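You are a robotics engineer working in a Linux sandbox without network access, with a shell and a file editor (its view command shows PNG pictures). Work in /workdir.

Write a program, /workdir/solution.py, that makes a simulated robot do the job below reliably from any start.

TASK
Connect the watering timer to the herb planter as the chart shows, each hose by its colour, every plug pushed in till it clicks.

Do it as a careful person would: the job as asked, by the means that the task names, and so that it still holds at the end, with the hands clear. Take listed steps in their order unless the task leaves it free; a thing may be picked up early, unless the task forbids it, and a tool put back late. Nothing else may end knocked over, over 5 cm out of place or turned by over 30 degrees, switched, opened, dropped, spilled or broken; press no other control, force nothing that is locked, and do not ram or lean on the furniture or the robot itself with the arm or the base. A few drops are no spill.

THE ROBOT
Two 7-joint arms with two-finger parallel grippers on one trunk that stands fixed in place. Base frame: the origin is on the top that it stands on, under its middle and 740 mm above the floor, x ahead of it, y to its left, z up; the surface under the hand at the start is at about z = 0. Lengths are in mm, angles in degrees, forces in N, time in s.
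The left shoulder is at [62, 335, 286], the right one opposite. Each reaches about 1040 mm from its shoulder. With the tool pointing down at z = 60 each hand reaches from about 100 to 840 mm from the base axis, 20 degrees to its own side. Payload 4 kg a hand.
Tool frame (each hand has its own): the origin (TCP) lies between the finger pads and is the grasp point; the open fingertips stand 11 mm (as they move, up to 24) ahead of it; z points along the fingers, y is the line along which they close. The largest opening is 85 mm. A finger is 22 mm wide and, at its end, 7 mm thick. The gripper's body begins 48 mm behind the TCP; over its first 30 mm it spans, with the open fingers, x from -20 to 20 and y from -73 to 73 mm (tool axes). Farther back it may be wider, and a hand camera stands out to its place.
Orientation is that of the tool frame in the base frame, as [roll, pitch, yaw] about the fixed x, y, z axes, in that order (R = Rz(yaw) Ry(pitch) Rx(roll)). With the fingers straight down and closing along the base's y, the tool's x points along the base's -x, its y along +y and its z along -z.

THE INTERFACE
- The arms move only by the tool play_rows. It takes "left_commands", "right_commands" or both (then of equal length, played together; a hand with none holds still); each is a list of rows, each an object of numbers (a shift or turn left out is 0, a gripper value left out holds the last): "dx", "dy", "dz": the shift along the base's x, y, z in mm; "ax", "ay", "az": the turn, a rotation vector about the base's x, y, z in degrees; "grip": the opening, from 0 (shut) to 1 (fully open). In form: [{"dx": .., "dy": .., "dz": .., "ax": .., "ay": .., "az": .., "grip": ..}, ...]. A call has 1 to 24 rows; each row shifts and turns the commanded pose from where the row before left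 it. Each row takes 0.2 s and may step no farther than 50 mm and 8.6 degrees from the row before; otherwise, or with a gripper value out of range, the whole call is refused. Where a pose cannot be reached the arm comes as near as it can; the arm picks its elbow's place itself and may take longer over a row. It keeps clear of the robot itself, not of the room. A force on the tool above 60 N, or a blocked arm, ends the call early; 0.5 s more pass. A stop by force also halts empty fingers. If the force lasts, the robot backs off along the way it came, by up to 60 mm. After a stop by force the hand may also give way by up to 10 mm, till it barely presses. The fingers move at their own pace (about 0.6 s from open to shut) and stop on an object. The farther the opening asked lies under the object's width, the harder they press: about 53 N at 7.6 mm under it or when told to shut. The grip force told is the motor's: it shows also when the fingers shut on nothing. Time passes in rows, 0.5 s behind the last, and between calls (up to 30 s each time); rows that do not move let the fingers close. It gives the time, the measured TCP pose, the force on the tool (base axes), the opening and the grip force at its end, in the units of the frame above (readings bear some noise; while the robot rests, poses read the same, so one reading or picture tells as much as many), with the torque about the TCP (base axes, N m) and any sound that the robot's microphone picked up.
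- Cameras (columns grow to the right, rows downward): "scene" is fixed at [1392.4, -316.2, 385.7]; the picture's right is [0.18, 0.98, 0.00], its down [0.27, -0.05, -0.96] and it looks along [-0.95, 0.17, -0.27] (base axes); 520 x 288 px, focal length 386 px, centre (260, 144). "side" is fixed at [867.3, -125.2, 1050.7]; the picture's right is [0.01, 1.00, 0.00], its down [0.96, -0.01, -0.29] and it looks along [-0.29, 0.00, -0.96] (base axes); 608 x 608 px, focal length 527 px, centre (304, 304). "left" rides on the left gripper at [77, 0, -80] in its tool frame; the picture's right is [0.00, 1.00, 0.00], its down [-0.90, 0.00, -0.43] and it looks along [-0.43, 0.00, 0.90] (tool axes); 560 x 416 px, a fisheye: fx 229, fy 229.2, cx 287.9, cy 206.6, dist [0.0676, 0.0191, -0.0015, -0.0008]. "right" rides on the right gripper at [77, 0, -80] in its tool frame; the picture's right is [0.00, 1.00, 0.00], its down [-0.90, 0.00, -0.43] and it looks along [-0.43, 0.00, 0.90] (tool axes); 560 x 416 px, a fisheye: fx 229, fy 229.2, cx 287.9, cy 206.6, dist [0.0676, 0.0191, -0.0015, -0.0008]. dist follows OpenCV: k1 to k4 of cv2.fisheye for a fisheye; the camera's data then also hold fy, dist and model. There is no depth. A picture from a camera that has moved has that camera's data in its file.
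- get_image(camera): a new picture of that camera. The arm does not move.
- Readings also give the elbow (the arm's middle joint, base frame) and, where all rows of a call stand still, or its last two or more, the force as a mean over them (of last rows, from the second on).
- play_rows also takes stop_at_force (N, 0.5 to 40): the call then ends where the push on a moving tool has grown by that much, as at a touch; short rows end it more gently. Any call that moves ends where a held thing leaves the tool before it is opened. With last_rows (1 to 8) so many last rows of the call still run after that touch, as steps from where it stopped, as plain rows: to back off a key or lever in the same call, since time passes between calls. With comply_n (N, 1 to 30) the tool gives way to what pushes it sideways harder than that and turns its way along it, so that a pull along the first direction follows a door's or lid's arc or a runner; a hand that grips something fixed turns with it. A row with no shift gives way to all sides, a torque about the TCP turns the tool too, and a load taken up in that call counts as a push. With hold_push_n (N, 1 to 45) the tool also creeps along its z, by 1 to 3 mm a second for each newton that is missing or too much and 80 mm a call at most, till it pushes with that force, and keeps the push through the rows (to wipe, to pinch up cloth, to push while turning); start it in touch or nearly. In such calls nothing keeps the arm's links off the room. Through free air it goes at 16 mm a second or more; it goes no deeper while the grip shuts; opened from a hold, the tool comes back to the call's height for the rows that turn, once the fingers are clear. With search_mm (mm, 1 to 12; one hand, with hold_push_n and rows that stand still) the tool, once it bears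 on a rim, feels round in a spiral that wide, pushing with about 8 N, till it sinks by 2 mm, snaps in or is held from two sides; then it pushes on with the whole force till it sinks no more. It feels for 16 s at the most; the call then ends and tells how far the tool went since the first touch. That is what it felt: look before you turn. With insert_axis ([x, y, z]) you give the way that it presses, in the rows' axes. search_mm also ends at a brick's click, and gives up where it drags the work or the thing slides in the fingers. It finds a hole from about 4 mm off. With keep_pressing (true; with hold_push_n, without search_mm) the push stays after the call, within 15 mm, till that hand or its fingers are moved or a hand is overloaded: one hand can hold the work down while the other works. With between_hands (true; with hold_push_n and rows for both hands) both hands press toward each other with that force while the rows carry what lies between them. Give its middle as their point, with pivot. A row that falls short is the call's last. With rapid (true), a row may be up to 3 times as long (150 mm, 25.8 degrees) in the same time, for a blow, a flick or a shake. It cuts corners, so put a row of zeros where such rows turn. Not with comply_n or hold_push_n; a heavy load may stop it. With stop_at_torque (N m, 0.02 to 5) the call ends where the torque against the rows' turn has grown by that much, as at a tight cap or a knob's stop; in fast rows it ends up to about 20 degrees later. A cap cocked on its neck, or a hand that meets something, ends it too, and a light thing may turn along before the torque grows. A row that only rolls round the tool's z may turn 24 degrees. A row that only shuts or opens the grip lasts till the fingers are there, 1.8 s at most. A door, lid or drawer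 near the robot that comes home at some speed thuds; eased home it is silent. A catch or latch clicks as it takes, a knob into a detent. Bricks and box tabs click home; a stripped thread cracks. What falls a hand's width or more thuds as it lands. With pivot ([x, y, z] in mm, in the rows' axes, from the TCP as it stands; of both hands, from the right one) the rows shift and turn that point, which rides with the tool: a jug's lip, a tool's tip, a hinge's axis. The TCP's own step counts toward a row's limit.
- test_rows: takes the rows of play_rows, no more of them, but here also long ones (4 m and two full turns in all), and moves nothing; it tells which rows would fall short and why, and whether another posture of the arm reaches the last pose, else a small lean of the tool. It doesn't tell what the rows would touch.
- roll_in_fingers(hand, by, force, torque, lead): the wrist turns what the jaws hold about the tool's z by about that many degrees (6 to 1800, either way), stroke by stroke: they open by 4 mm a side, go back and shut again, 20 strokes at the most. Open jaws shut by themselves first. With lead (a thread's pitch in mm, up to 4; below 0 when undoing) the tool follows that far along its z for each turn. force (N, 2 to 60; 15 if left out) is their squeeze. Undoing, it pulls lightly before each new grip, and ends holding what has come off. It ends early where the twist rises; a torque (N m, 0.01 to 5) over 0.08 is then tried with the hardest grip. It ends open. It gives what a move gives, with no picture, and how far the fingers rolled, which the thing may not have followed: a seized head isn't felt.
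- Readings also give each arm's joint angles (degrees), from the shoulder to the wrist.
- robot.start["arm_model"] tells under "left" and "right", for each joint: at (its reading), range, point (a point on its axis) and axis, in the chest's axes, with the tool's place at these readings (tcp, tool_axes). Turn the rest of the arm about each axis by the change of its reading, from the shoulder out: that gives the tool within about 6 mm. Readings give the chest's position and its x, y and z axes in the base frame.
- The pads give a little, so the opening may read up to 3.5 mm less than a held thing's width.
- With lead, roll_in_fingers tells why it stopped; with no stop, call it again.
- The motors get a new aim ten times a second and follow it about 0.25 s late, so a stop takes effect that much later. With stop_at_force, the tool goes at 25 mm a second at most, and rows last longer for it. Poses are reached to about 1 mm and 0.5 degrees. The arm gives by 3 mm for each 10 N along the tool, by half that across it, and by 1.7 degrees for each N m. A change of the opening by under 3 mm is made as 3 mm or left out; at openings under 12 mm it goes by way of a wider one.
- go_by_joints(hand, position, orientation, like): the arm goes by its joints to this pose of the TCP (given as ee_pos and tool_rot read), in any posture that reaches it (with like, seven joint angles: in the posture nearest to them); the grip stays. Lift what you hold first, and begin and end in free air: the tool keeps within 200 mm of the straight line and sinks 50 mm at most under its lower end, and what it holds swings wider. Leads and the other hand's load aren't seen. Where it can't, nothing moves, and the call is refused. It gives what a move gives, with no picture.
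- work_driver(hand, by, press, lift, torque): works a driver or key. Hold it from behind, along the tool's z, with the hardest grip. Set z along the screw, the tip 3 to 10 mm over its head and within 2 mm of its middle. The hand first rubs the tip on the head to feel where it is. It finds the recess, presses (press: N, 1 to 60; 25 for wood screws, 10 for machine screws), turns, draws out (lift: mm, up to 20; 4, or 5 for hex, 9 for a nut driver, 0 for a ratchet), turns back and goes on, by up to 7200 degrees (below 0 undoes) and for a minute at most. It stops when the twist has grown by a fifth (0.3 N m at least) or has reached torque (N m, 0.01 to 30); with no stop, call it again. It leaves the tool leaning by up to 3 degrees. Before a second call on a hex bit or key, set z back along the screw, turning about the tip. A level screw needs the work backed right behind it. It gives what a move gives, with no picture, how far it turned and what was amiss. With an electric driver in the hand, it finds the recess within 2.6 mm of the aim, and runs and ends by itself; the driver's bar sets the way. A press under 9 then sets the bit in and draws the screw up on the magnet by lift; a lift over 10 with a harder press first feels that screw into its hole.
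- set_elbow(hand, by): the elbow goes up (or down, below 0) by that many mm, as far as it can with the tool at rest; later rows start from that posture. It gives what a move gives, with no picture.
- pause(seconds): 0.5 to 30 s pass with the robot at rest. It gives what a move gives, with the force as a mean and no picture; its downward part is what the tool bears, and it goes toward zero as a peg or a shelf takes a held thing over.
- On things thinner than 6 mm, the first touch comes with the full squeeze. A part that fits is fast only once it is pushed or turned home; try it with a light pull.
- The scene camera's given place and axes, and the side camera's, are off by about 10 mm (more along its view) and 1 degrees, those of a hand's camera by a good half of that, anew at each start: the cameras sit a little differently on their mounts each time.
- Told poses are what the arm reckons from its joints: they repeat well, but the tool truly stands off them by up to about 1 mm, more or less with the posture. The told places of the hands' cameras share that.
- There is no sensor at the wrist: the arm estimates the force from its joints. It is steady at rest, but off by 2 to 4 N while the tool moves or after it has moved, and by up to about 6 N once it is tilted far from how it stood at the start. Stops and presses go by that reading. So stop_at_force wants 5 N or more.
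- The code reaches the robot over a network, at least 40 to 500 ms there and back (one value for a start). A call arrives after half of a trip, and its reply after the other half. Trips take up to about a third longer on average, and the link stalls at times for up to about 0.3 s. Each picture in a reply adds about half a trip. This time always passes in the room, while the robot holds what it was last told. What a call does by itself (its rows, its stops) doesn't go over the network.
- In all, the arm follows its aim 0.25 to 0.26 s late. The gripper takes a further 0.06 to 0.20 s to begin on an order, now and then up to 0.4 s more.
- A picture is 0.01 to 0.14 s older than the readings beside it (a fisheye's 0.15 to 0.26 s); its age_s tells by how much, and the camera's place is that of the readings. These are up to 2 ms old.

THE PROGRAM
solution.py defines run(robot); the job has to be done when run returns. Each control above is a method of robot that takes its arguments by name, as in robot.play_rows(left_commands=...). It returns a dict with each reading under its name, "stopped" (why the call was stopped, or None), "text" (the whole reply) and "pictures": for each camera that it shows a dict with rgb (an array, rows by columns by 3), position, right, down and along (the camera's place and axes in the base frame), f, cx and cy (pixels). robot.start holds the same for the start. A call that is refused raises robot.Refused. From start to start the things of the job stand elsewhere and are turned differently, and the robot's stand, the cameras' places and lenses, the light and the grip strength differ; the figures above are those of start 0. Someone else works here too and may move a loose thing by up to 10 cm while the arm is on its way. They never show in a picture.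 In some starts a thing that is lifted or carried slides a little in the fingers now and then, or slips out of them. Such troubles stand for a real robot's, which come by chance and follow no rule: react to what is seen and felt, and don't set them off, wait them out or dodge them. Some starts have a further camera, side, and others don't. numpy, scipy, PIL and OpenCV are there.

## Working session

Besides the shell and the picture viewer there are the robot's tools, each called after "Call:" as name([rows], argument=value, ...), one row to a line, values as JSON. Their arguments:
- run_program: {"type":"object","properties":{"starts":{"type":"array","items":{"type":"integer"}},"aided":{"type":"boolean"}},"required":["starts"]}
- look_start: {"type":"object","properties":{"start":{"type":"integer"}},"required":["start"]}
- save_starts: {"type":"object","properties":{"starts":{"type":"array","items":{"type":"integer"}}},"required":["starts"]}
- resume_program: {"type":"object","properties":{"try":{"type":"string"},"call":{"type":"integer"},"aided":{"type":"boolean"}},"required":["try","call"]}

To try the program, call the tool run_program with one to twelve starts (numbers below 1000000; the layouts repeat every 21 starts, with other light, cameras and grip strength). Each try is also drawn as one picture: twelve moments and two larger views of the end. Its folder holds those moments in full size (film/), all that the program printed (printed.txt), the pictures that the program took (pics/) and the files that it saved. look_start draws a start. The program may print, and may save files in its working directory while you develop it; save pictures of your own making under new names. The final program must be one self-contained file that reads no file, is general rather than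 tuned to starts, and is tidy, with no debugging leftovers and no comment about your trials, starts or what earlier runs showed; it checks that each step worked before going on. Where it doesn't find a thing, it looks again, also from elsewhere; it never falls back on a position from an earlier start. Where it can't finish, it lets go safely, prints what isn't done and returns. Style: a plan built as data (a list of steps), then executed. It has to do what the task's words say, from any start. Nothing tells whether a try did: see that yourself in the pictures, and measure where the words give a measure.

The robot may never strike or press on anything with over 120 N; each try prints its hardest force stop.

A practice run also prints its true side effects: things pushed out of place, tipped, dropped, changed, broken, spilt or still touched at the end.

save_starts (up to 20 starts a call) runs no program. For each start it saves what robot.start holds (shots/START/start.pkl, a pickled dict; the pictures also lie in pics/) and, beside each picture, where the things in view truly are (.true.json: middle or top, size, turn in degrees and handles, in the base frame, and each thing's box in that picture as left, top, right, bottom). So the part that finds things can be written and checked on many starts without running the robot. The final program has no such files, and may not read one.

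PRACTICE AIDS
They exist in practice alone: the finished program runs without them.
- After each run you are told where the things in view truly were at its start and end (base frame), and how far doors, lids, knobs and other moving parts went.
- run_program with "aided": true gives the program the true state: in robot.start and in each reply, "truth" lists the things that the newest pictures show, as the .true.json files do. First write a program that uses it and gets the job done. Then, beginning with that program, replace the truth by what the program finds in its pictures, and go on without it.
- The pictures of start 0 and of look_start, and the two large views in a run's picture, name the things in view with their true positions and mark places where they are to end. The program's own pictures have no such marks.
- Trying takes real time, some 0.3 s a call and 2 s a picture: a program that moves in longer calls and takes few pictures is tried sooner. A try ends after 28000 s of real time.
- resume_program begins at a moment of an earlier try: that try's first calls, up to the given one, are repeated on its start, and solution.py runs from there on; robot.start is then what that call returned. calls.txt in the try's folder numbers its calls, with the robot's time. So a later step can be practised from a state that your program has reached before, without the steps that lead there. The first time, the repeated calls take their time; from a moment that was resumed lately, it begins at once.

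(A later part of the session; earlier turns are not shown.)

Call:
run_program(starts=[65,75,66,42,43,46,47,48,50,51,53,55], aided=true)

```text
start 65: the program ran to its end; ended at 542 s after 339 calls; force stops 0; side effects: none; picture: runs/022_start65/film.png
truly, at the start (base frame, mm): red hose middle [339.0, -114.0, 3.0]; red hose plug middle [528.0, -355.0, 8.0], turned -142.0 degrees; red hose plug middle [150.0, 127.0, 8.0], turned -142.0 degrees; blue hose middle [457.0, -83.0, 3.0]; blue hose plug middle [655.0, -317.0, 8.0], turned -140.0 degrees; blue hose plug middle [258.0, 150.0, 8.0], turned -140.0 degrees; yellow hose middle [539.0, -148.0, 3.0]; yellow hose plug middle [745.0, -376.0, 8.0], turned -138.0 degrees; yellow hose plug middle [334.0, 79.0, 8.0], turned -138.0 degrees; watering chart middle [243.0, -573.0, 133.0], turned 146.0 degrees
truly, at the end (base frame, mm): red hose middle [477.0, -180.0, 16.0]; red hose plug middle [536.0, -411.0, 45.0], turned 135.0 degrees; red hose plug middle [254.0, -128.0, 45.0], turned -45.0 degrees; blue hose middle [412.0, -135.0, 22.0]; blue hose plug middle [494.0, -369.0, 45.0], turned 135.0 degrees; blue hose plug middle [176.0, -51.0, 45.0], turned -45.0 degrees; yellow hose middle [498.0, -149.0, 20.0]; yellow hose plug middle [451.0, -326.0, 45.0], turned 135.0 degrees; yellow hose plug middle [332.0, -205.0, 45.0], turned -45.0 degrees
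[109] its plug could only be taken in a grip that does not suit the socket
[207] its plug could only be taken in a grip that does not suit the socket
RESULT 111111

start 75: the program ran to its end; ended at 590 s after 350 calls; force stops 0; side effects: none; picture: runs/022_start75/film.png
truly, at the start (base frame, mm): red hose middle [470.0, -248.0, 3.0]; red hose plug middle [712.0, -436.0, 8.0], turned -128.0 degrees; red hose plug middle [227.0, -60.0, 8.0], turned -128.0 degrees; blue hose middle [314.0, -79.0, 3.0]; blue hose plug middle [547.0, -278.0, 8.0], turned -131.0 degrees; blue hose plug middle [81.0, 120.0, 8.0], turned -130.0 degrees; yellow hose middle [481.0, -190.0, 3.0]; yellow hose plug middle [716.0, -387.0, 8.0], turned -130.0 degrees; yellow hose plug middle [246.0, 8.0, 8.0], turned -130.0 degrees; watering chart middle [372.0, -602.0, 133.0], turned 134.0 degrees
truly, at the end (base frame, mm): red hose middle [480.0, -182.0, 17.0]; red hose plug middle [536.0, -411.0, 45.0], turned 135.0 degrees; red hose plug middle [254.0, -128.0, 45.0], turned -45.0 degrees; blue hose middle [412.0, -135.0, 22.0]; blue hose plug middle [494.0, -369.0, 45.0], turned 135.0 degrees; blue hose plug middle [176.0, -51.0, 45.0], turned -45.0 degrees; yellow hose middle [497.0, -149.0, 19.0]; yellow hose plug middle [452.0, -326.0, 45.0], turned 135.0 degrees; yellow hose plug middle [331.0, -206.0, 45.0], turned -45.0 degrees
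[70] its plug could only be taken in a grip that does not suit the socket
[196] a finger came down on something beside its plug
[256] its plug could only be taken in a grip that does not suit the socket
RESULT 111111

start 66: the program ran to its end; ended at 580 s after 364 calls; force stops 0; side effects: none; picture: runs/022_start66/film.png
truly, at the start (base frame, mm): red hose middle [519.0, -201.0, 5.0]; red hose plug middle [778.0, -340.0, 8.0], turned -103.0 degrees; red hose plug middle [298.0, 5.0, 8.0], turned -131.0 degrees; blue hose middle [544.0, -157.0, 3.0]; blue hose plug middle [723.0, -404.0, 8.0], turned -146.0 degrees; blue hose plug middle [341.0, 72.0, 8.0], turned -139.0 degrees; yellow hose middle [451.0, -95.0, 5.0]; yellow hose plug middle [712.0, -250.0, 8.0], turned -115.0 degrees; yellow hose plug middle [205.0, 87.0, 8.0], turned -126.0 degrees; watering chart middle [395.0, -538.0, 133.0], turned 149.0 degrees
truly, at the end (base frame, mm): red hose middle [542.0, -102.0, 24.0]; red hose plug middle [607.0, -340.0, 45.0], turned -44.0 degrees; red hose plug middle [324.0, -58.0, 45.0], turned 135.0 degrees; blue hose middle [489.0, -72.0, 32.0]; blue hose plug middle [565.0, -297.0, 45.0], turned 136.0 degrees; blue hose plug middle [247.0, 20.0, 45.0], turned -45.0 degrees; yellow hose middle [551.0, -66.0, 19.0]; yellow hose plug middle [522.0, -256.0, 45.0], turned 135.0 degrees; yellow hose plug middle [402.0, -135.0, 45.0], turned -45.0 degrees; watering chart middle [395.0, -538.0, 133.0], turned 149.0 degrees
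[139] its plug could only be taken in a grip that does not suit the socket
[203] its plug could only be taken in a grip that does not suit the socket
[265] its plug could only be taken in a grip that does not suit the socket
RESULT 111111

start 42: the program ran to its end; ended at 540 s after 318 calls; force stops 0; side effects: none; picture: runs/022_start42/film.png
truly, at the start (base frame, mm): red hose middle [571.0, -129.0, 3.0]; red hose plug middle [784.0, -350.0, 8.0], turned -136.0 degrees; red hose plug middle [359.0, 92.0, 8.0], turned -136.0 degrees; blue hose middle [527.0, -3.0, 3.0]; blue hose plug middle [755.0, -207.0, 8.0], turned -132.0 degrees; blue hose plug middle [298.0, 202.0, 8.0], turned -132.0 degrees; yellow hose middle [448.0, -53.0, 3.0]; yellow hose plug middle [644.0, -289.0, 8.0], turned -140.0 degrees; yellow hose plug middle [252.0, 183.0, 8.0], turned -140.0 degrees; watering chart middle [397.0, -503.0, 133.0], turned 140.0 degrees
truly, at the end (base frame, mm): red hose middle [552.0, -107.0, 21.0]; red hose plug middle [607.0, -340.0, 45.0], turned 135.0 degrees; red hose plug middle [325.0, -57.0, 45.0], turned -45.0 degrees; blue hose middle [484.0, -63.0, 27.0]; blue hose plug middle [565.0, -298.0, 45.0], turned 135.0 degrees; blue hose plug middle [247.0, 20.0, 45.0], turned -46.0 degrees; yellow hose middle [550.0, -70.0, 16.0]; yellow hose plug middle [523.0, -255.0, 45.0], turned 135.0 degrees; yellow hose plug middle [402.0, -135.0, 45.0], turned -45.0 degrees; watering chart middle [397.0, -503.0, 133.0], turned 140.0 degrees
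[259] its plug is no longer where it was seen
RESULT 111111

start 43: the program ran to its end; ended at 475 s after 294 calls; force stops 0; side effects: none; picture: runs/022_start43/film.png
truly, at the start (base frame, mm): red hose middle [520.0, -208.0, 3.0]; red hose plug middle [738.0, -424.0, 8.0], turned -135.0 degrees; red hose plug middle [302.0, 7.0, 8.0], turned -135.0 degrees; blue hose middle [468.0, -115.0, 3.0]; blue hose plug middle [691.0, -326.0, 8.0], turned -133.0 degrees; blue hose plug middle [246.0, 96.0, 8.0], turned -133.0 degrees; yellow hose middle [455.0, -271.0, 3.0]; yellow hose plug middle [640.0, -515.0, 8.0], turned -143.0 degrees; yellow hose plug middle [270.0, -26.0, 8.0], turned -143.0 degrees; watering chart middle [331.0, -617.0, 133.0], turned 148.0 degrees
truly, at the end (base frame, mm): red hose middle [484.0, -180.0, 21.0]; red hose plug middle [537.0, -410.0, 45.0], turned 135.0 degrees; red hose plug middle [254.0, -128.0, 45.0], turned -46.0 degrees; blue hose middle [413.0, -133.0, 27.0]; blue hose plug middle [494.0, -369.0, 45.0], turned 136.0 degrees; blue hose plug middle [176.0, -50.0, 45.0], turned -45.0 degrees; yellow hose middle [476.0, -139.0, 16.0]; yellow hose plug middle [451.0, -326.0, 45.0], turned 135.0 degrees; yellow hose plug middle [331.0, -206.0, 45.0], turned -45.0 degrees
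RESULT 111111

start 46: the program ran to its end; ended at 566 s after 324 calls; force stops 0; side effects: none; picture: runs/022_start46/film.png
truly, at the start (base frame, mm): red hose middle [375.0, -78.0, 5.0]; red hose plug middle [595.0, -290.0, 8.0], turned -133.0 degrees; red hose plug middle [153.0, 132.0, 8.0], turned -132.0 degrees; blue hose middle [481.0, -155.0, 3.0]; blue hose plug middle [702.0, -363.0, 8.0], turned -135.0 degrees; blue hose plug middle [230.0, 18.0, 8.0], turned -123.0 degrees; yellow hose middle [324.0, -146.0, 3.0]; yellow hose plug middle [527.0, -375.0, 8.0], turned -139.0 degrees; yellow hose plug middle [121.0, 84.0, 8.0], turned -139.0 degrees; watering chart middle [288.0, -511.0, 133.0], turned 145.0 degrees
truly, at the end (base frame, mm): red hose middle [482.0, -178.0, 21.0]; red hose plug middle [537.0, -410.0, 45.0], turned 136.0 degrees; red hose plug middle [254.0, -128.0, 45.0], turned -45.0 degrees; blue hose middle [414.0, -134.0, 27.0]; blue hose plug middle [494.0, -369.0, 45.0], turned 136.0 degrees; blue hose plug middle [176.0, -51.0, 45.0], turned -45.0 degrees; yellow hose middle [484.0, -143.0, 15.0]; yellow hose plug middle [452.0, -326.0, 45.0], turned 135.0 degrees; yellow hose plug middle [332.0, -205.0, 45.0], turned -44.0 degrees; watering chart middle [288.0, -511.0, 133.0], turned 145.0 degrees
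[65] its plug could only be taken in a grip that does not suit the socket
RESULT 111111

start 47: the program ran to its end; ended at 570 s after 322 calls; force stops 0; side effects: none; picture: runs/022_start47/film.png
truly, at the start (base frame, mm): red hose middle [413.0, -172.0, 3.0]; red hose plug middle [583.0, -426.0, 8.0], turned -146.0 degrees; red hose plug middle [245.0, 83.0, 8.0], turned -141.0 degrees; blue hose middle [481.0, -102.0, 4.0]; blue hose plug middle [643.0, -354.0, 8.0], turned -160.0 degrees; blue hose plug middle [283.0, 128.0, 8.0], turned -142.0 degrees; yellow hose middle [489.0, -158.0, 5.0]; yellow hose plug middle [736.0, -335.0, 8.0], turned -123.0 degrees; yellow hose plug middle [238.0, 9.0, 8.0], turned -114.0 degrees; watering chart middle [363.0, -624.0, 133.0], turned 123.0 degrees
truly, at the end (base frame, mm): red hose middle [480.0, -179.0, 19.0]; red hose plug middle [536.0, -411.0, 45.0], turned 135.0 degrees; red hose plug middle [254.0, -128.0, 45.0], turned -46.0 degrees; blue hose middle [414.0, -133.0, 26.0]; blue hose plug middle [494.0, -369.0, 45.0], turned 136.0 degrees; blue hose plug middle [176.0, -50.0, 45.0], turned -46.0 degrees; yellow hose middle [489.0, -143.0, 18.0]; yellow hose plug middle [452.0, -326.0, 45.0], turned 135.0 degrees; yellow hose plug middle [331.0, -206.0, 45.0], turned -45.0 degrees
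[147] its plug could only be taken in a grip that does not suit the socket
RESULT 111111

start 48: the program ran to its end; ended at 576 s after 321 calls; force stops 0; side effects: none; picture: runs/022_start48/film.png
truly, at the start (base frame, mm): red hose middle [514.0, -208.0, 3.0]; red hose plug middle [744.0, -410.0, 8.0], turned -131.0 degrees; red hose plug middle [284.0, -5.0, 8.0], turned -131.0 degrees; blue hose middle [482.0, -98.0, 3.0]; blue hose plug middle [698.0, -316.0, 8.0], turned -135.0 degrees; blue hose plug middle [266.0, 119.0, 8.0], turned -135.0 degrees; yellow hose middle [408.0, -210.0, 3.0]; yellow hose plug middle [612.0, -438.0, 8.0], turned -138.0 degrees; yellow hose plug middle [204.0, 19.0, 8.0], turned -138.0 degrees; watering chart middle [294.0, -597.0, 133.0], turned 130.0 degrees
truly, at the end (base frame, mm): red hose middle [483.0, -179.0, 21.0]; red hose plug middle [536.0, -411.0, 45.0], turned 135.0 degrees; red hose plug middle [254.0, -128.0, 45.0], turned -45.0 degrees; blue hose middle [413.0, -134.0, 27.0]; blue hose plug middle [494.0, -369.0, 45.0], turned 135.0 degrees; blue hose plug middle [176.0, -51.0, 45.0], turned -45.0 degrees; yellow hose middle [474.0, -138.0, 16.0]; yellow hose plug middle [452.0, -326.0, 45.0], turned 135.0 degrees; yellow hose plug middle [331.0, -206.0, 45.0], turned -45.0 degrees
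[63] the right arm was stopped in row 4 (right hand): the held thing left the tool; the co
RESULT 111111

start 50: the program ran to its end; ended at 669 s after 376 calls; force stops 0; side effects: none; picture: runs/022_start50/film.png
truly, at the start (base frame, mm): red hose middle [454.0, -184.0, 3.0]; red hose plug middle [697.0, -370.0, 8.0], turned -130.0 degrees; red hose plug middle [195.0, -22.0, 8.0], turned -126.0 degrees; blue hose middle [325.0, -148.0, 6.0]; blue hose plug middle [532.0, -364.0, 8.0], turned -119.0 degrees; blue hose plug middle [176.0, 118.0, 8.0], turned -151.0 degrees; yellow hose middle [442.0, -218.0, 5.0]; yellow hose plug middle [626.0, -463.0, 8.0], turned -144.0 degrees; yellow hose plug middle [257.0, 26.0, 8.0], turned -144.0 degrees; watering chart middle [278.0, -514.0, 133.0], turned 144.0 degrees
truly, at the end (base frame, mm): red hose middle [477.0, -179.0, 17.0]; red hose plug middle [536.0, -411.0, 45.0], turned 136.0 degrees; red hose plug middle [254.0, -128.0, 45.0], turned -45.0 degrees; blue hose middle [412.0, -135.0, 21.0]; blue hose plug middle [494.0, -369.0, 45.0], turned 136.0 degrees; blue hose plug middle [176.0, -50.0, 45.0], turned -45.0 degrees; yellow hose middle [502.0, -154.0, 19.0]; yellow hose plug middle [452.0, -326.0, 45.0], turned 135.0 degrees; yellow hose plug middle [331.0, -206.0, 45.0], turned -45.0 degrees
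[112] its plug could only be taken in a grip that does not suit the socket
[214] its plug could only be taken in a grip that does not suit the socket
[278] its plug could only be taken in a grip that does not suit the socket
RESULT 111111

start 51: the program ran to its end; ended at 599 s after 342 calls; force stops 0; side effects: none; picture: runs/022_start51/film.png
truly, at the start (base frame, mm): red hose middle [354.0, -166.0, 5.0]; red hose plug middle [633.0, -251.0, 9.0], turned -91.0 degrees; red hose plug middle [136.0, 36.0, 9.0], turned -147.0 degrees; blue hose middle [487.0, -183.0, 3.0]; blue hose plug middle [718.0, -383.0, 8.0], turned -131.0 degrees; blue hose plug middle [255.0, 18.0, 8.0], turned -131.0 degrees; yellow hose middle [405.0, -236.0, 3.0]; yellow hose plug middle [604.0, -462.0, 8.0], turned -128.0 degrees; yellow hose plug middle [211.0, -2.0, 8.0], turned -139.0 degrees; watering chart middle [352.0, -648.0, 133.0], turned 121.0 degrees
truly, at the end (base frame, mm): red hose middle [467.0, -175.0, 23.0]; red hose plug middle [536.0, -411.0, 45.0], turned 135.0 degrees; red hose plug middle [254.0, -128.0, 45.0], turned -46.0 degrees; blue hose middle [416.0, -138.0, 28.0]; blue hose plug middle [494.0, -369.0, 45.0], turned 136.0 degrees; blue hose plug middle [176.0, -51.0, 45.0], turned -45.0 degrees; yellow hose middle [484.0, -144.0, 17.0]; yellow hose plug middle [452.0, -326.0, 45.0], turned 135.0 degrees; yellow hose plug middle [331.0, -206.0, 45.0], turned -45.0 degrees
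[69] its plug could only be taken in a grip that does not suit the socket
[205] its plug could only be taken in a grip that does not suit the socket
RESULT 111111

start 53: the program ran to its end; ended at 567 s after 324 calls; force stops 0; side effects: none; picture: runs/022_start53/film.png
truly, at the start (base frame, mm): red hose middle [354.0, -160.0, 5.0]; red hose plug middle [617.0, -291.0, 8.0], turned -99.0 degrees; red hose plug middle [118.0, 28.0, 8.0], turned -124.0 degrees; blue hose middle [503.0, -206.0, 5.0]; blue hose plug middle [761.0, -370.0, 8.0], turned -122.0 degrees; blue hose plug middle [249.0, -35.0, 8.0], turned -126.0 degrees; yellow hose middle [420.0, -133.0, 3.0]; yellow hose plug middle [589.0, -387.0, 8.0], turned -140.0 degrees; yellow hose plug middle [249.0, 120.0, 8.0], turned -146.0 degrees; watering chart middle [315.0, -643.0, 133.0], turned 147.0 degrees
truly, at the end (base frame, mm): red hose middle [478.0, -178.0, 19.0]; red hose plug middle [536.0, -411.0, 45.0], turned 135.0 degrees; red hose plug middle [254.0, -128.0, 45.0], turned -45.0 degrees; blue hose middle [413.0, -136.0, 25.0]; blue hose plug middle [494.0, -369.0, 45.0], turned 136.0 degrees; blue hose plug middle [176.0, -51.0, 45.0], turned -45.0 degrees; yellow hose middle [496.0, -156.0, 17.0]; yellow hose plug middle [452.0, -326.0, 45.0], turned 135.0 degrees; yellow hose plug middle [332.0, -205.0, 45.0], turned -45.0 degrees
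[232] its plug could only be taken in a grip that does not suit the socket
RESULT 111111

start 55: the program ran to its end; ended at 501 s after 294 calls; force stops 0; side effects: none; picture: runs/022_start55/film.png
truly, at the start (base frame, mm): red hose middle [510.0, -161.0, 3.0]; red hose plug middle [730.0, -374.0, 8.0], turned -134.0 degrees; red hose plug middle [290.0, 53.0, 8.0], turned -134.0 degrees; blue hose middle [477.0, -98.0, 4.0]; blue hose plug middle [671.0, -335.0, 8.0], turned -142.0 degrees; blue hose plug middle [282.0, 137.0, 8.0], turned -141.0 degrees; yellow hose middle [389.0, -171.0, 3.0]; yellow hose plug middle [601.0, -392.0, 8.0], turned -136.0 degrees; yellow hose plug middle [177.0, 51.0, 8.0], turned -136.0 degrees; watering chart middle [310.0, -578.0, 133.0], turned 145.0 degrees
truly, at the end (base frame, mm): red hose middle [483.0, -179.0, 21.0]; red hose plug middle [536.0, -411.0, 45.0], turned 135.0 degrees; red hose plug middle [254.0, -128.0, 45.0], turned -45.0 degrees; blue hose middle [414.0, -134.0, 27.0]; blue hose plug middle [494.0, -368.0, 45.0], turned 136.0 degrees; blue hose plug middle [176.0, -51.0, 45.0], turned -45.0 degrees; yellow hose middle [473.0, -137.0, 16.0]; yellow hose plug middle [452.0, -326.0, 45.0], turned 135.0 degrees; yellow hose plug middle [331.0, -206.0, 45.0], turned -45.0 degrees
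RESULT 111111
```

```bash
cd /workdir/dev; ls; ls parts; wc -l parts/*; cat mk.sh x_job.py x_note.py debug.py
```

```text
a.png
b.png
ba.py
base.py
c.png
calls.py
cam.py
debug.py
kin.py
mk.sh
mont.py
n.sh
off.py
parts
parts_v1
res.py
sum.py
t1.py
t10.py
t11.py
t12.py
t13.py
t14.py
t15.py
t16.py
t17.py
t18.py
t2.py
t3.py
t4.py
t5.py
t6.py
t7.py
t8.py
t9.py
tab.py
x_exp.py
x_job.py
x_note.py
x_push.py
x_res.py
x_survey.py
p0_head.py
p1_robot.py
p2_boxes.py
p3_chart.py
p4_plugs.py
p5_hands.py
p6_job.py
   58 parts/p0_head.py
  170 parts/p1_robot.py
  165 parts/p2_boxes.py
   79 parts/p3_chart.py
  171 parts/p4_plugs.py
  139 parts/p5_hands.py
  443 parts/p6_job.py
 1225 total
#!/bin/sh
cd /workdir/dev; cat parts/p*.py x_note.py $1 debug.py > ../solution.py; python -m py_compile ../solution.py
def run(robot):
    j=Job(robot); j.make_plan(); j.carry_out()
    j.park(j.left); j.park(j.right)
    print('RESULT',''.join('01'[int(s.done)] for s in j.plan))
def note(*a):
    def f(x):
        if isinstance(x,Plug): return f'{x.colour} {x.centre} y{x.yaw:.1f} p{x.pitch:.1f} m{x.misfit:.2f}'
        if isinstance(x,Hold): return f'({x.centre} s{x.slant:.1f} mid{x.point(7.5)[[0,2]]})'
        if isinstance(x,Grasp): return f'swing {wrap(yaw_of(x.frame[:,1])-90-x.plug.yaw):.0f} tilt {np.degrees(np.arcsin(-x.frame[2,0])):.0f} roll {np.degrees(np.arccos(x.away[2])):.0f} gap {x.gap} hold {x.hold.centre} cost {x.cost:.1f}'
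        if isinstance(x,(float,np.floating)): return '%.2f'%x
        return str(x)
    print(f'[{CALLS[-1][0] if CALLS else 0}]',*map(f,a))
def held_truth(arm):
    T=[t for t in (arm.robot.truth or []) if t['name'].endswith('plug')]
    if not T: return ''
    t=min(T,key=lambda t:np.linalg.norm(t['centre']-arm.position))
    return 'true',(t['centre']-arm.position)@arm.frame,t.get('tilt'),t.get('yaw')

# ---- development hooks (not part of the final program)
import pickle, traceback
np.set_printoptions(suppress=True, linewidth=220, precision=1)
LOG=[]; CALLS=[]; TAG=['']
class Spy:
    def __init__(s, robot): s.r=robot; s.start=robot.start; s.Refused=robot.Refused; s.truth=robot.start.get('truth'); s.n=0
    def __getattr__(s,k):
        f=getattr(s.r,k)
        def g(**a):
            s.n+=1
            r=f(**a)
            if r.get('truth') is not None and k=='get_image': s.truth=r['truth']
            if 'left_ee_pos' in r: CALLS.append((s.n,k,a,{x:y for x,y in r.items() if x not in('pictures','truth','text')}))
            if r.get('stopped'): print('   [%d] STOPPED'%s.n,r['stopped'])
            if r.get('heard'): print('   [%d] heard'%s.n,r['heard'])
            return r
        return g
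_look=Arm.look
def _spy_look(self):
    v=_look(self); v.no=self.robot.n
    LOG.append(dict(no=v.no,hand=self.name,tcp=v.tcp,tool=v.tool,gap=v.gap,mount=self.mount.copy(),tag=TAG[0],truth=self.robot.truth,
                    fn=traceback.extract_stack()[-2].name))
    return v
Arm.look=_spy_look
_run=run
def run(robot):
    import sys
    out=sys.stdout; sys.stdout=open('notes.txt','w')
    try: _run(Spy(robot))
    finally:
        sys.stdout.close(); sys.stdout=out
        for l in open('notes.txt'):
            if 'TROUBLE' in l or 'RESULT' in l: print(l.strip().replace('TROUBLE ','')[:90])
        pickle.dump(LOG,open('log.pkl','wb')); pickle.dump(CALLS,open('calls.pkl','wb'))
```

```bash
cd /workdir/dev; cat parts/p0* parts/p1* parts/p2*
```

```text
"""Connect the watering timer to the herb planter as the chart shows.

The hands find the two boxes and their sockets, read the chart, and build a plan with one step
for each plug. A step finds its plug, takes it, pushes it in till it clicks and checks its seat.
Lengths are in mm, angles in degrees, forces in N.
"""
from dataclasses import dataclass, field
from itertools import combinations, permutations, product

import cv2
import numpy as np
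from scipy.optimize import least_squares
from scipy.spatial.transform import Rotation

UP = np.array([0.0, 0.0, 1.0])


class Trouble(Exception):
    """A step did not work; the message says why."""


# ---------------------------------------------------------------- geometry

def heading(yaw):
    return np.array([np.cos(np.radians(yaw)), np.sin(np.radians(yaw)), 0.0])


def yaw_of(vector):
    return float(np.degrees(np.arctan2(vector[1], vector[0])))


def wrap(angle):
    return (angle + 180.0) % 360.0 - 180.0


def unit(vector):
    return vector / np.linalg.norm(vector, axis=-1, keepdims=True)


def turn(rotation_vector):
    return Rotation.from_rotvec(rotation_vector, degrees=True).as_matrix()


def turn_between(start, end):
    return Rotation.from_matrix(end @ start.T).as_rotvec(degrees=True)


def tool_frame(yaw, tilt=0.0, roll=0.0):
    """Tool axes for a plug that points along yaw, with the camera behind the plug.

    tilt swings the fingers forward from straight down; roll turns the tool about the plug.
    """
    ahead, t = heading(yaw), np.radians(tilt)
    z = np.sin(t) * ahead - np.cos(t) * UP
    x = -np.cos(t) * ahead - np.sin(t) * UP
    return turn(ahead * roll) @ np.column_stack([x, np.cross(z, x), z])


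# ---------------------------------------------------------------- cameras and arms

CAMERA_PLACE = np.array([77.0, 0.0, -80.2])
CAMERA_AXES = np.array([[0.0, 1.0, 0.0], [-0.9031, 0.0, -0.4295], [-0.4295, 0.0, 0.9031]])

# A tint's hue, how far the hue may stray, and the saturation at which it counts half.
TINTS = {"red": (-1, 15, 0.40), "yellow": (49, 14, 0.40), "blue": (222, 20, 0.42)}


def ramp(value, zero, one):
    return np.clip((value - zero) / (one - zero), 0.0, 1.0)


class View:
    """A picture of a hand's fisheye camera, with the tool pose that it was taken at."""

    def __init__(self, picture, arm):
        rgb = np.asarray(picture["rgb"], np.float32)
        pale = rgb.min(axis=-1)
        low, high = np.percentile(pale[pale > 0.15 * pale.mean()], [65, 88])
        self.rgb = rgb / np.median(rgb[(pale >= low) & (pale <= high)], axis=0)
        self.hsv, self.tints = cv2.cvtColor(self.rgb, cv2.COLOR_RGB2HSV), {}
        self.focal = np.array([picture["f"], picture.get("fy", picture["f"])])
        self.centre = np.array([picture["cx"], picture["cy"]])
        self.lens = np.array(picture.get("dist", np.zeros(4)))
        self.arm, self.tcp, self.tool, self.gap = arm, arm.position, arm.frame, arm.gap

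    def camera(self, mount=None):
        """The camera's place and axes; mount is its shift and turn off its nominal seat."""
        mount = self.arm.mount if mount is None else mount
        axes = CAMERA_AXES @ self.tool.T
        return self.tcp + self.tool @ CAMERA_PLACE + mount[:3] @ axes, turn(mount[3:]).T @ axes

    @property
    def place(self):
        return self.camera()[0]

    def stretch(self, angle):
        return np.polyval(np.r_[self.lens[::-1], 1.0], angle ** 2)

    def project(self, points, mount=None):
        place, axes = self.camera(mount)
        local = (np.asarray(points, float) - place) @ axes.T
        radius = np.maximum(np.hypot(local[..., 0], local[..., 1]), 1e-9)
        angle = np.minimum(np.arctan2(radius, local[..., 2]), 1.7)
        scale = angle * self.stretch(angle) / radius
        return self.centre + self.focal * local[..., :2] * scale[..., None]

    def rays(self, pixels):
        flat = (np.asarray(pixels, float) - self.centre) / self.focal
        bent = np.maximum(np.linalg.norm(flat, axis=-1), 1e-9)
        angle = bent
        for _ in range(15):
            angle = bent / self.stretch(angle)
        local = np.concatenate([flat * (np.sin(angle) / bent)[..., None], np.cos(angle)[..., None]], -1)
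        return local @ self.camera()[1]

    def on_level(self, pixels, height):
        """Where the rays through these pixels meet a level plane."""
        rays, place = self.rays(pixels), self.place
        return place + rays * ((height - place[2]) / np.minimum(rays[..., 2], -1e-3))[..., None]

    def tint(self, name):
        """How clearly each pixel shows this tint, from 0 to 1."""
        if name not in self.tints:
            hue, stray, half = TINTS[name]
            off = np.abs(wrap(self.hsv[..., 0] - hue))
            self.tints[name] = (ramp(off, 1.2 * stray, 0.8 * stray) * ramp(self.hsv[..., 1], 0.6 * half, 1.4 * half)
                                * ramp(self.hsv[..., 2], 0.12, 0.22)).astype(np.float32)
        return self.tints[name]

    def sample(self, points, image=None):
        """The image's values at a two-dimensional array of points."""
        pixels = self.project(points).astype(np.float32)
        return cv2.remap(self.rgb if image is None else image, pixels[..., 0], pixels[..., 1], cv2.INTER_LINEAR)


FULL_GAP = 85.0
UPPER_ARM, FOREARM, HAND_LENGTH = 421.0, 314.0, 305.0
WRIST_REACH = (254.0, 712.0)
# The upper arm leans no farther than this, to stay above what stands beside the shoulder.
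LEAN = np.radians(62.0)
# Shoulder, rest place, joint angles of the working posture, and the middle of the wrist's turn.
ARMS = {"left": ((62.0, 335.0, 286.0), (340.0, 150.0, 390.0), (25, 10, 0, 80, 0, 90, -60), -240.0),
        "right": ((62.0, -335.0, 286.0), (560.0, -320.0, 390.0), (10, 30, 0, 50, 0, 100, 50), -175.0)}


class Arm:
    """One arm with its gripper and camera, and its latest readings."""

    def __init__(self, robot, name):
        self.robot, self.name = robot, name
        self.shoulder, self.rest, self.posture, self.middle_yaw = map(np.array, ARMS[name])
        self.mount, self.clicked = np.zeros(6), False
        self.read(robot.start)

    def read(self, reply):
        self.position = np.array(reply[self.name + "_ee_pos"], float)
        self.frame = Rotation.from_euler("xyz", reply[self.name + "_tool_rot"], degrees=True).as_matrix()
        self.force = np.array(reply.get(self.name + "_mean force", reply[self.name + "_wrist_force"]), float)
        self.gap = reply[self.name + "_finger_gap"]
        self.stopped = reply.get("stopped")
        self.listen(reply)

    def listen(self, reply):
        self.clicked |= any(word in str(reply.get("heard")) for word in ("snap", "click"))

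    def wrist_turn(self, frame):
        """How far the wrist is from the middle of its range with the tool like this."""
        return wrap(yaw_of(frame[:, 1]) - 90.0 - self.middle_yaw)

    def nearest(self, position, frame):
        """The position, drawn level toward or away from the shoulder till it is in reach."""
        wrist = position - HAND_LENGTH * frame[:, 2] - self.shoulder
        span = np.hypot(wrist[0], wrist[1])
        least, most = np.sqrt(np.maximum(np.square(WRIST_REACH) - wrist[2] ** 2, 0.0))
        drop = min(wrist[2] - UPPER_ARM * np.cos(LEAN), 0.0)
        allowed = np.clip(span, least, min(most, UPPER_ARM * np.sin(LEAN) + np.sqrt(max(FOREARM ** 2 - drop ** 2, 0.0))))
        return position + wrist * [1, 1, 0] * (allowed / span - 1)

    def reaches(self, position, frame):
        return np.linalg.norm(self.nearest(position, frame) - position) < 0.1 and abs(self.wrist_turn(frame)) < 170

    def rows(self, shift, rotation=np.zeros(3), step=40.0, gap=None):
        count = int(np.ceil(max(np.linalg.norm(shift) / step, np.linalg.norm(rotation) / 8.0, 1.0)))
        row = dict(zip(("dx", "dy", "dz", "ax", "ay", "az"), map(float, np.r_[shift, rotation] / count)))
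        if gap is not None:
            row["grip"] = gap / FULL_GAP
        return [row] * count

    def play(self, rows, **options):
        for first in range(0, len(rows), 24):
            self.read(self.robot.play_rows(**{self.name + "_commands": rows[first:first + 24]}, **options))
            if self.stopped and "stop_at_force" not in options:
                raise Trouble(f"the {self.name} arm was {self.stopped}")
            if self.stopped:
                break

    def move(self, position, frame=None, step=40.0, gap=None, **options):
        """Go straight to a pose, the way round that the wrist allows, and come to rest there."""
        frame = self.frame if frame is None else frame
        swing = self.wrist_turn(frame) - self.wrist_turn(self.frame)
        poses = [(self.position, self.frame), (position, frame)]
        if abs(swing) > 100:
            halfway = tool_frame(self.middle_yaw + self.wrist_turn(self.frame) + swing / 2)
            poses.insert(1, (self.nearest((self.position + position) / 2, halfway), halfway))
        rows = [row for (a, start), (b, end) in zip(poses, poses[1:])
                for row in self.rows(b - a, turn_between(start, end), step, gap)]
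        self.play(rows + [{}] * 2, **options)

    def take_posture(self, frame):
        """Rise, and go by the joints to the rest place with the elbow high."""
        self.move(self.nearest(np.r_[self.position[:2], self.rest[2]], self.frame))
        orientation = Rotation.from_matrix(frame).as_euler("xyz", degrees=True)
        self.read(self.robot.go_by_joints(hand=self.name, position=self.rest.tolist(),
                                          orientation=orientation.tolist(), like=self.posture.tolist()))

    def look(self):
        reply = self.robot.get_image(camera=self.name)
        self.listen(reply)
        return View(reply["pictures"][self.name], self)

    def set_gap(self, gap):
        self.play([{"grip": gap / FULL_GAP}, {}, {}])

    def look_from(self, position, frame, gap=None):
        self.move(self.nearest(position, frame), frame, gap=gap)
        return self.look()


# ---------------------------------------------------------------- the timer and the planter

SOCKET_HEIGHT = 45.0
# The table's edge runs this far out from the faces of the boxes.
TABLE_EDGE = 240.0


@dataclass
class Box:
    """The timer or the planter: a row of three sockets on its front face, and its bulk."""
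    name: str
    spacing: float
    size: tuple
    middle: np.ndarray = None
    outward: np.ndarray = None
    labels: list = None

    @property
    def across(self):
        """Along the face, to the right for someone who faces it."""
        return np.cross(UP, self.outward)

    def socket(self, index):
        return self.middle + self.across * self.spacing * (index - 1)

    def point(self, across, out, height):
        return (self.middle * [1, 1, 0] + np.multiply.outer(across, self.across)
                + np.multiply.outer(out, self.outward) + np.multiply.outer(height, UP))

    def local(self, points):
        """Across, out from the face, and height."""
        return (points - self.middle * [1, 1, 0]) @ np.array([self.across, self.outward, UP]).T

    def distance(self, points):
        length, depth, height = self.size
        beyond = np.abs(self.local(points) - [0, -depth / 2, 0]) - [length / 2, depth / 2, height]
        return np.linalg.norm(np.maximum(beyond, 0), axis=-1) + np.minimum(beyond.max(axis=-1), 0)


def greenness(view):
    red, green, blue = np.moveaxis(view.rgb, -1, 0)
    return (green - 0.7 * red - 0.3 * blue) / (view.rgb.mean(axis=-1) + 0.12)


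def face_grid(centre, across, half_width, half_height, pitch=1.0):
    """Points on an upright face, laid out like the pixels of a picture of it."""
    right, up = np.meshgrid(np.arange(-half_width, half_width + 0.01, pitch),
                            np.arange(half_height, -half_height - 0.01, -pitch))
    return centre + right[..., None] * across + up[..., None] * UP, right, up


def likeness(a, b):
    a, b = a - a.mean(), b - b.mean()
    return float((a * b).sum() / (np.sqrt((a * a).sum() * (b * b).sum()) + 1e-9))


def find_socket_row(view, spacing):
    """The best row of three green discs at this spacing, as (likeness, middle, outward)."""
    green = greenness(view)
    x, y = np.meshgrid(np.arange(-480, 481, 3.0), np.arange(-480, 481, 3.0))
    level = np.stack([x + view.place[0], y + view.place[1], np.full_like(x, SOCKET_HEIGHT)], -1)
    flat = view.sample(level, green)
    spots = cv2.GaussianBlur(flat, (0, 0), 2) - cv2.GaussianBlur(flat, (0, 0), 5)
    peaks = (spots == cv2.dilate(spots, np.ones((7, 7)))) & (spots > 0.015)
    centres = level[peaks][np.argsort(-spots[peaks])[:150]]
    best = (0.0, None, None)
    for a, b in permutations(centres, 2):
        if abs(np.linalg.norm(b - a) / (2 * spacing) - 1) > 0.08:
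            continue
        middle, outward = (a + b) / 2, np.cross(unit(b - a), UP)
        if unit(view.place - middle) @ outward < 0.15:
            continue
        points, right, up = face_grid(middle, (b - a) / (2 * spacing), spacing + 24, 22, 2.0)
        discs = np.hypot(np.minimum(np.abs(right), np.abs(np.abs(right) - spacing)), up)
        score = likeness(view.sample(points, green), ramp(discs, 15, 8))
        if score > best[0]:
            best = (score, middle, outward)
    return best


def find_disc(view, centre, across):
    """The pixel of the middle of the socket disc near centre, or None if it isn't seen whole."""
    patch = view.sample(face_grid(centre, across, 30, 30)[0], greenness(view))
    radius = np.hypot(*face_grid(centre, across, 15, 15)[1:])
    scores = cv2.matchTemplate(patch, ((radius < 11) & (radius > 3.5)).astype(np.float32), cv2.TM_CCOEFF_NORMED)
    _, score, _, (column, row) = cv2.minMaxLoc(scores)
    if score < 0.6:
        return None
    centre = centre + (column - 15) * across + (15 - row) * UP
    angles = np.linspace(0, 2 * np.pi, 48, endpoint=False)
    spokes = np.outer(np.cos(angles), across) + np.outer(np.sin(angles), UP)
    radii = np.arange(6.5, 15.6, 0.25)
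    terms = np.c_[np.cos(angles), np.sin(angles), np.ones(48), np.cos(2 * angles), np.sin(2 * angles)]
    for _ in range(3):
        colours = view.sample(centre + spokes[:, None] * radii[:, None])
        outside = colours[:, -5:].mean(axis=1)
        step = colours[:, :5].mean(axis=1) - outside
        usual = np.median(step, axis=0)
        contrast = step @ usual / (usual @ usual + 1e-9)
        clean = (contrast > 0.6) & (contrast < 1.5)
        if clean.mean() < 0.85:
            return None
        inside = (colours[clean] - outside[clean, None]) @ usual / (step[clean] @ usual)[:, None]
        edge = np.clip(inside, -0.2, 1.2).sum(axis=1) * 0.25
        fit = np.linalg.lstsq(terms[clean], edge, rcond=None)[0]
        centre = centre + fit[0] * across + fit[1] * UP
    return view.project(centre) if np.std(terms[clean] @ fit - edge) < 0.35 else None


def adjust(box, arm, views):
    """Fit the box's pose and the camera's seat together to the discs in these views."""
    seen = [(view, index, find_disc(view, box.socket(index), box.across)) for view in views for index in range(3)]
    seen = [sight for sight in seen if sight[2] is not None]

    def misses(values):
        box.middle, box.outward = values[6:9].copy(), heading(values[9])
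        pixels = [view.project(box.socket(index), values[:6]) - pixel for view, index, pixel in seen]
        return np.r_[np.ravel(pixels) / 0.25, values[:3] / 5.0, values[3:6] / 0.6, (values[8] - SOCKET_HEIGHT) / 0.2]

    if len(seen) < 3:
        return 0
    fit = least_squares(misses, np.r_[arm.mount, box.middle, yaw_of(box.outward)], loss="soft_l1", f_scale=2.0)
    arm.mount = fit.x[:6]
    return int((np.linalg.norm(misses(fit.x)[:-7].reshape(-1, 2), axis=1) < 4.0).sum())


def label_of(view, box, index):
    """The ink of the label above a socket."""
    grid = face_grid(box.socket(index) + 33 * UP, box.across, min(box.spacing / 2 - 6, 48), 17, 0.5)[0]
    grey = view.sample(grid).mean(axis=-1)
    ink = np.abs(grey - np.median(grey[-6:]))
    rows, columns = np.nonzero(ink > 0.55 * ink.max())
    return ink[max(rows.min() - 2, 0):rows.max() + 3, max(columns.min() - 2, 0):columns.max() + 3]


# Tool places (shift from the rest place, yaw, tilt) from which a hand looks for its box.
SEARCH_LOOKS = (((40, 0, -100), -135, 15), ((90, 60, -130), -135, 20), ((0, -90, -80), -135, 15),
                ((-60, 0, -60), -190, 20), ((60, 0, -60), -80, 20), ((0, 100, -60), -135, 25))
# Tool places (across, out, height, turn, tilt) from which it measures the sockets.
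SOCKET_LOOKS = ((0, 100, 170, 0, 35), (0, 110, 130, 85, 10), (50, 90, 90, 45, 20), (0, 90, 90, 0, 25),
                (0, 55, 70, 0, 15), (-50, 90, 90, -45, 20), (0, 110, 130, -85, 10), (0, 120, 200, 0, 10))


def survey_box(arm, box):
    """Find the box, measure it and the camera's seat, and note its labels."""
    best = (0.0, None, None)
    for shift, yaw, tilt in SEARCH_LOOKS:
        view = arm.look_from(arm.rest + shift, tool_frame(yaw, tilt))
        best = max(best, find_socket_row(view, box.spacing), key=lambda row: row[0])
        if best[0] > 0.7:
            break
    if best[0] < 0.58:
        raise Trouble(f"the {box.name} was not found")
    box.middle, box.outward = best[1:]
    views = []
    for across, out, height, swing, tilt in SOCKET_LOOKS:
        views.append(arm.look_from(box.point(across, out, height), tool_frame(yaw_of(-box.outward) + swing, tilt)))
        if len(views) == 1 and not adjust(box, arm, views + [view]):
            raise Trouble(f"the sockets of the {box.name} were not seen")
    adjust(box, arm, views)
    if adjust(box, arm, views) < 9:
        raise Trouble(f"the sockets of the {box.name} could not be measured")
    box.labels = [label_of(views[0], box, index) for index in range(3)]
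```

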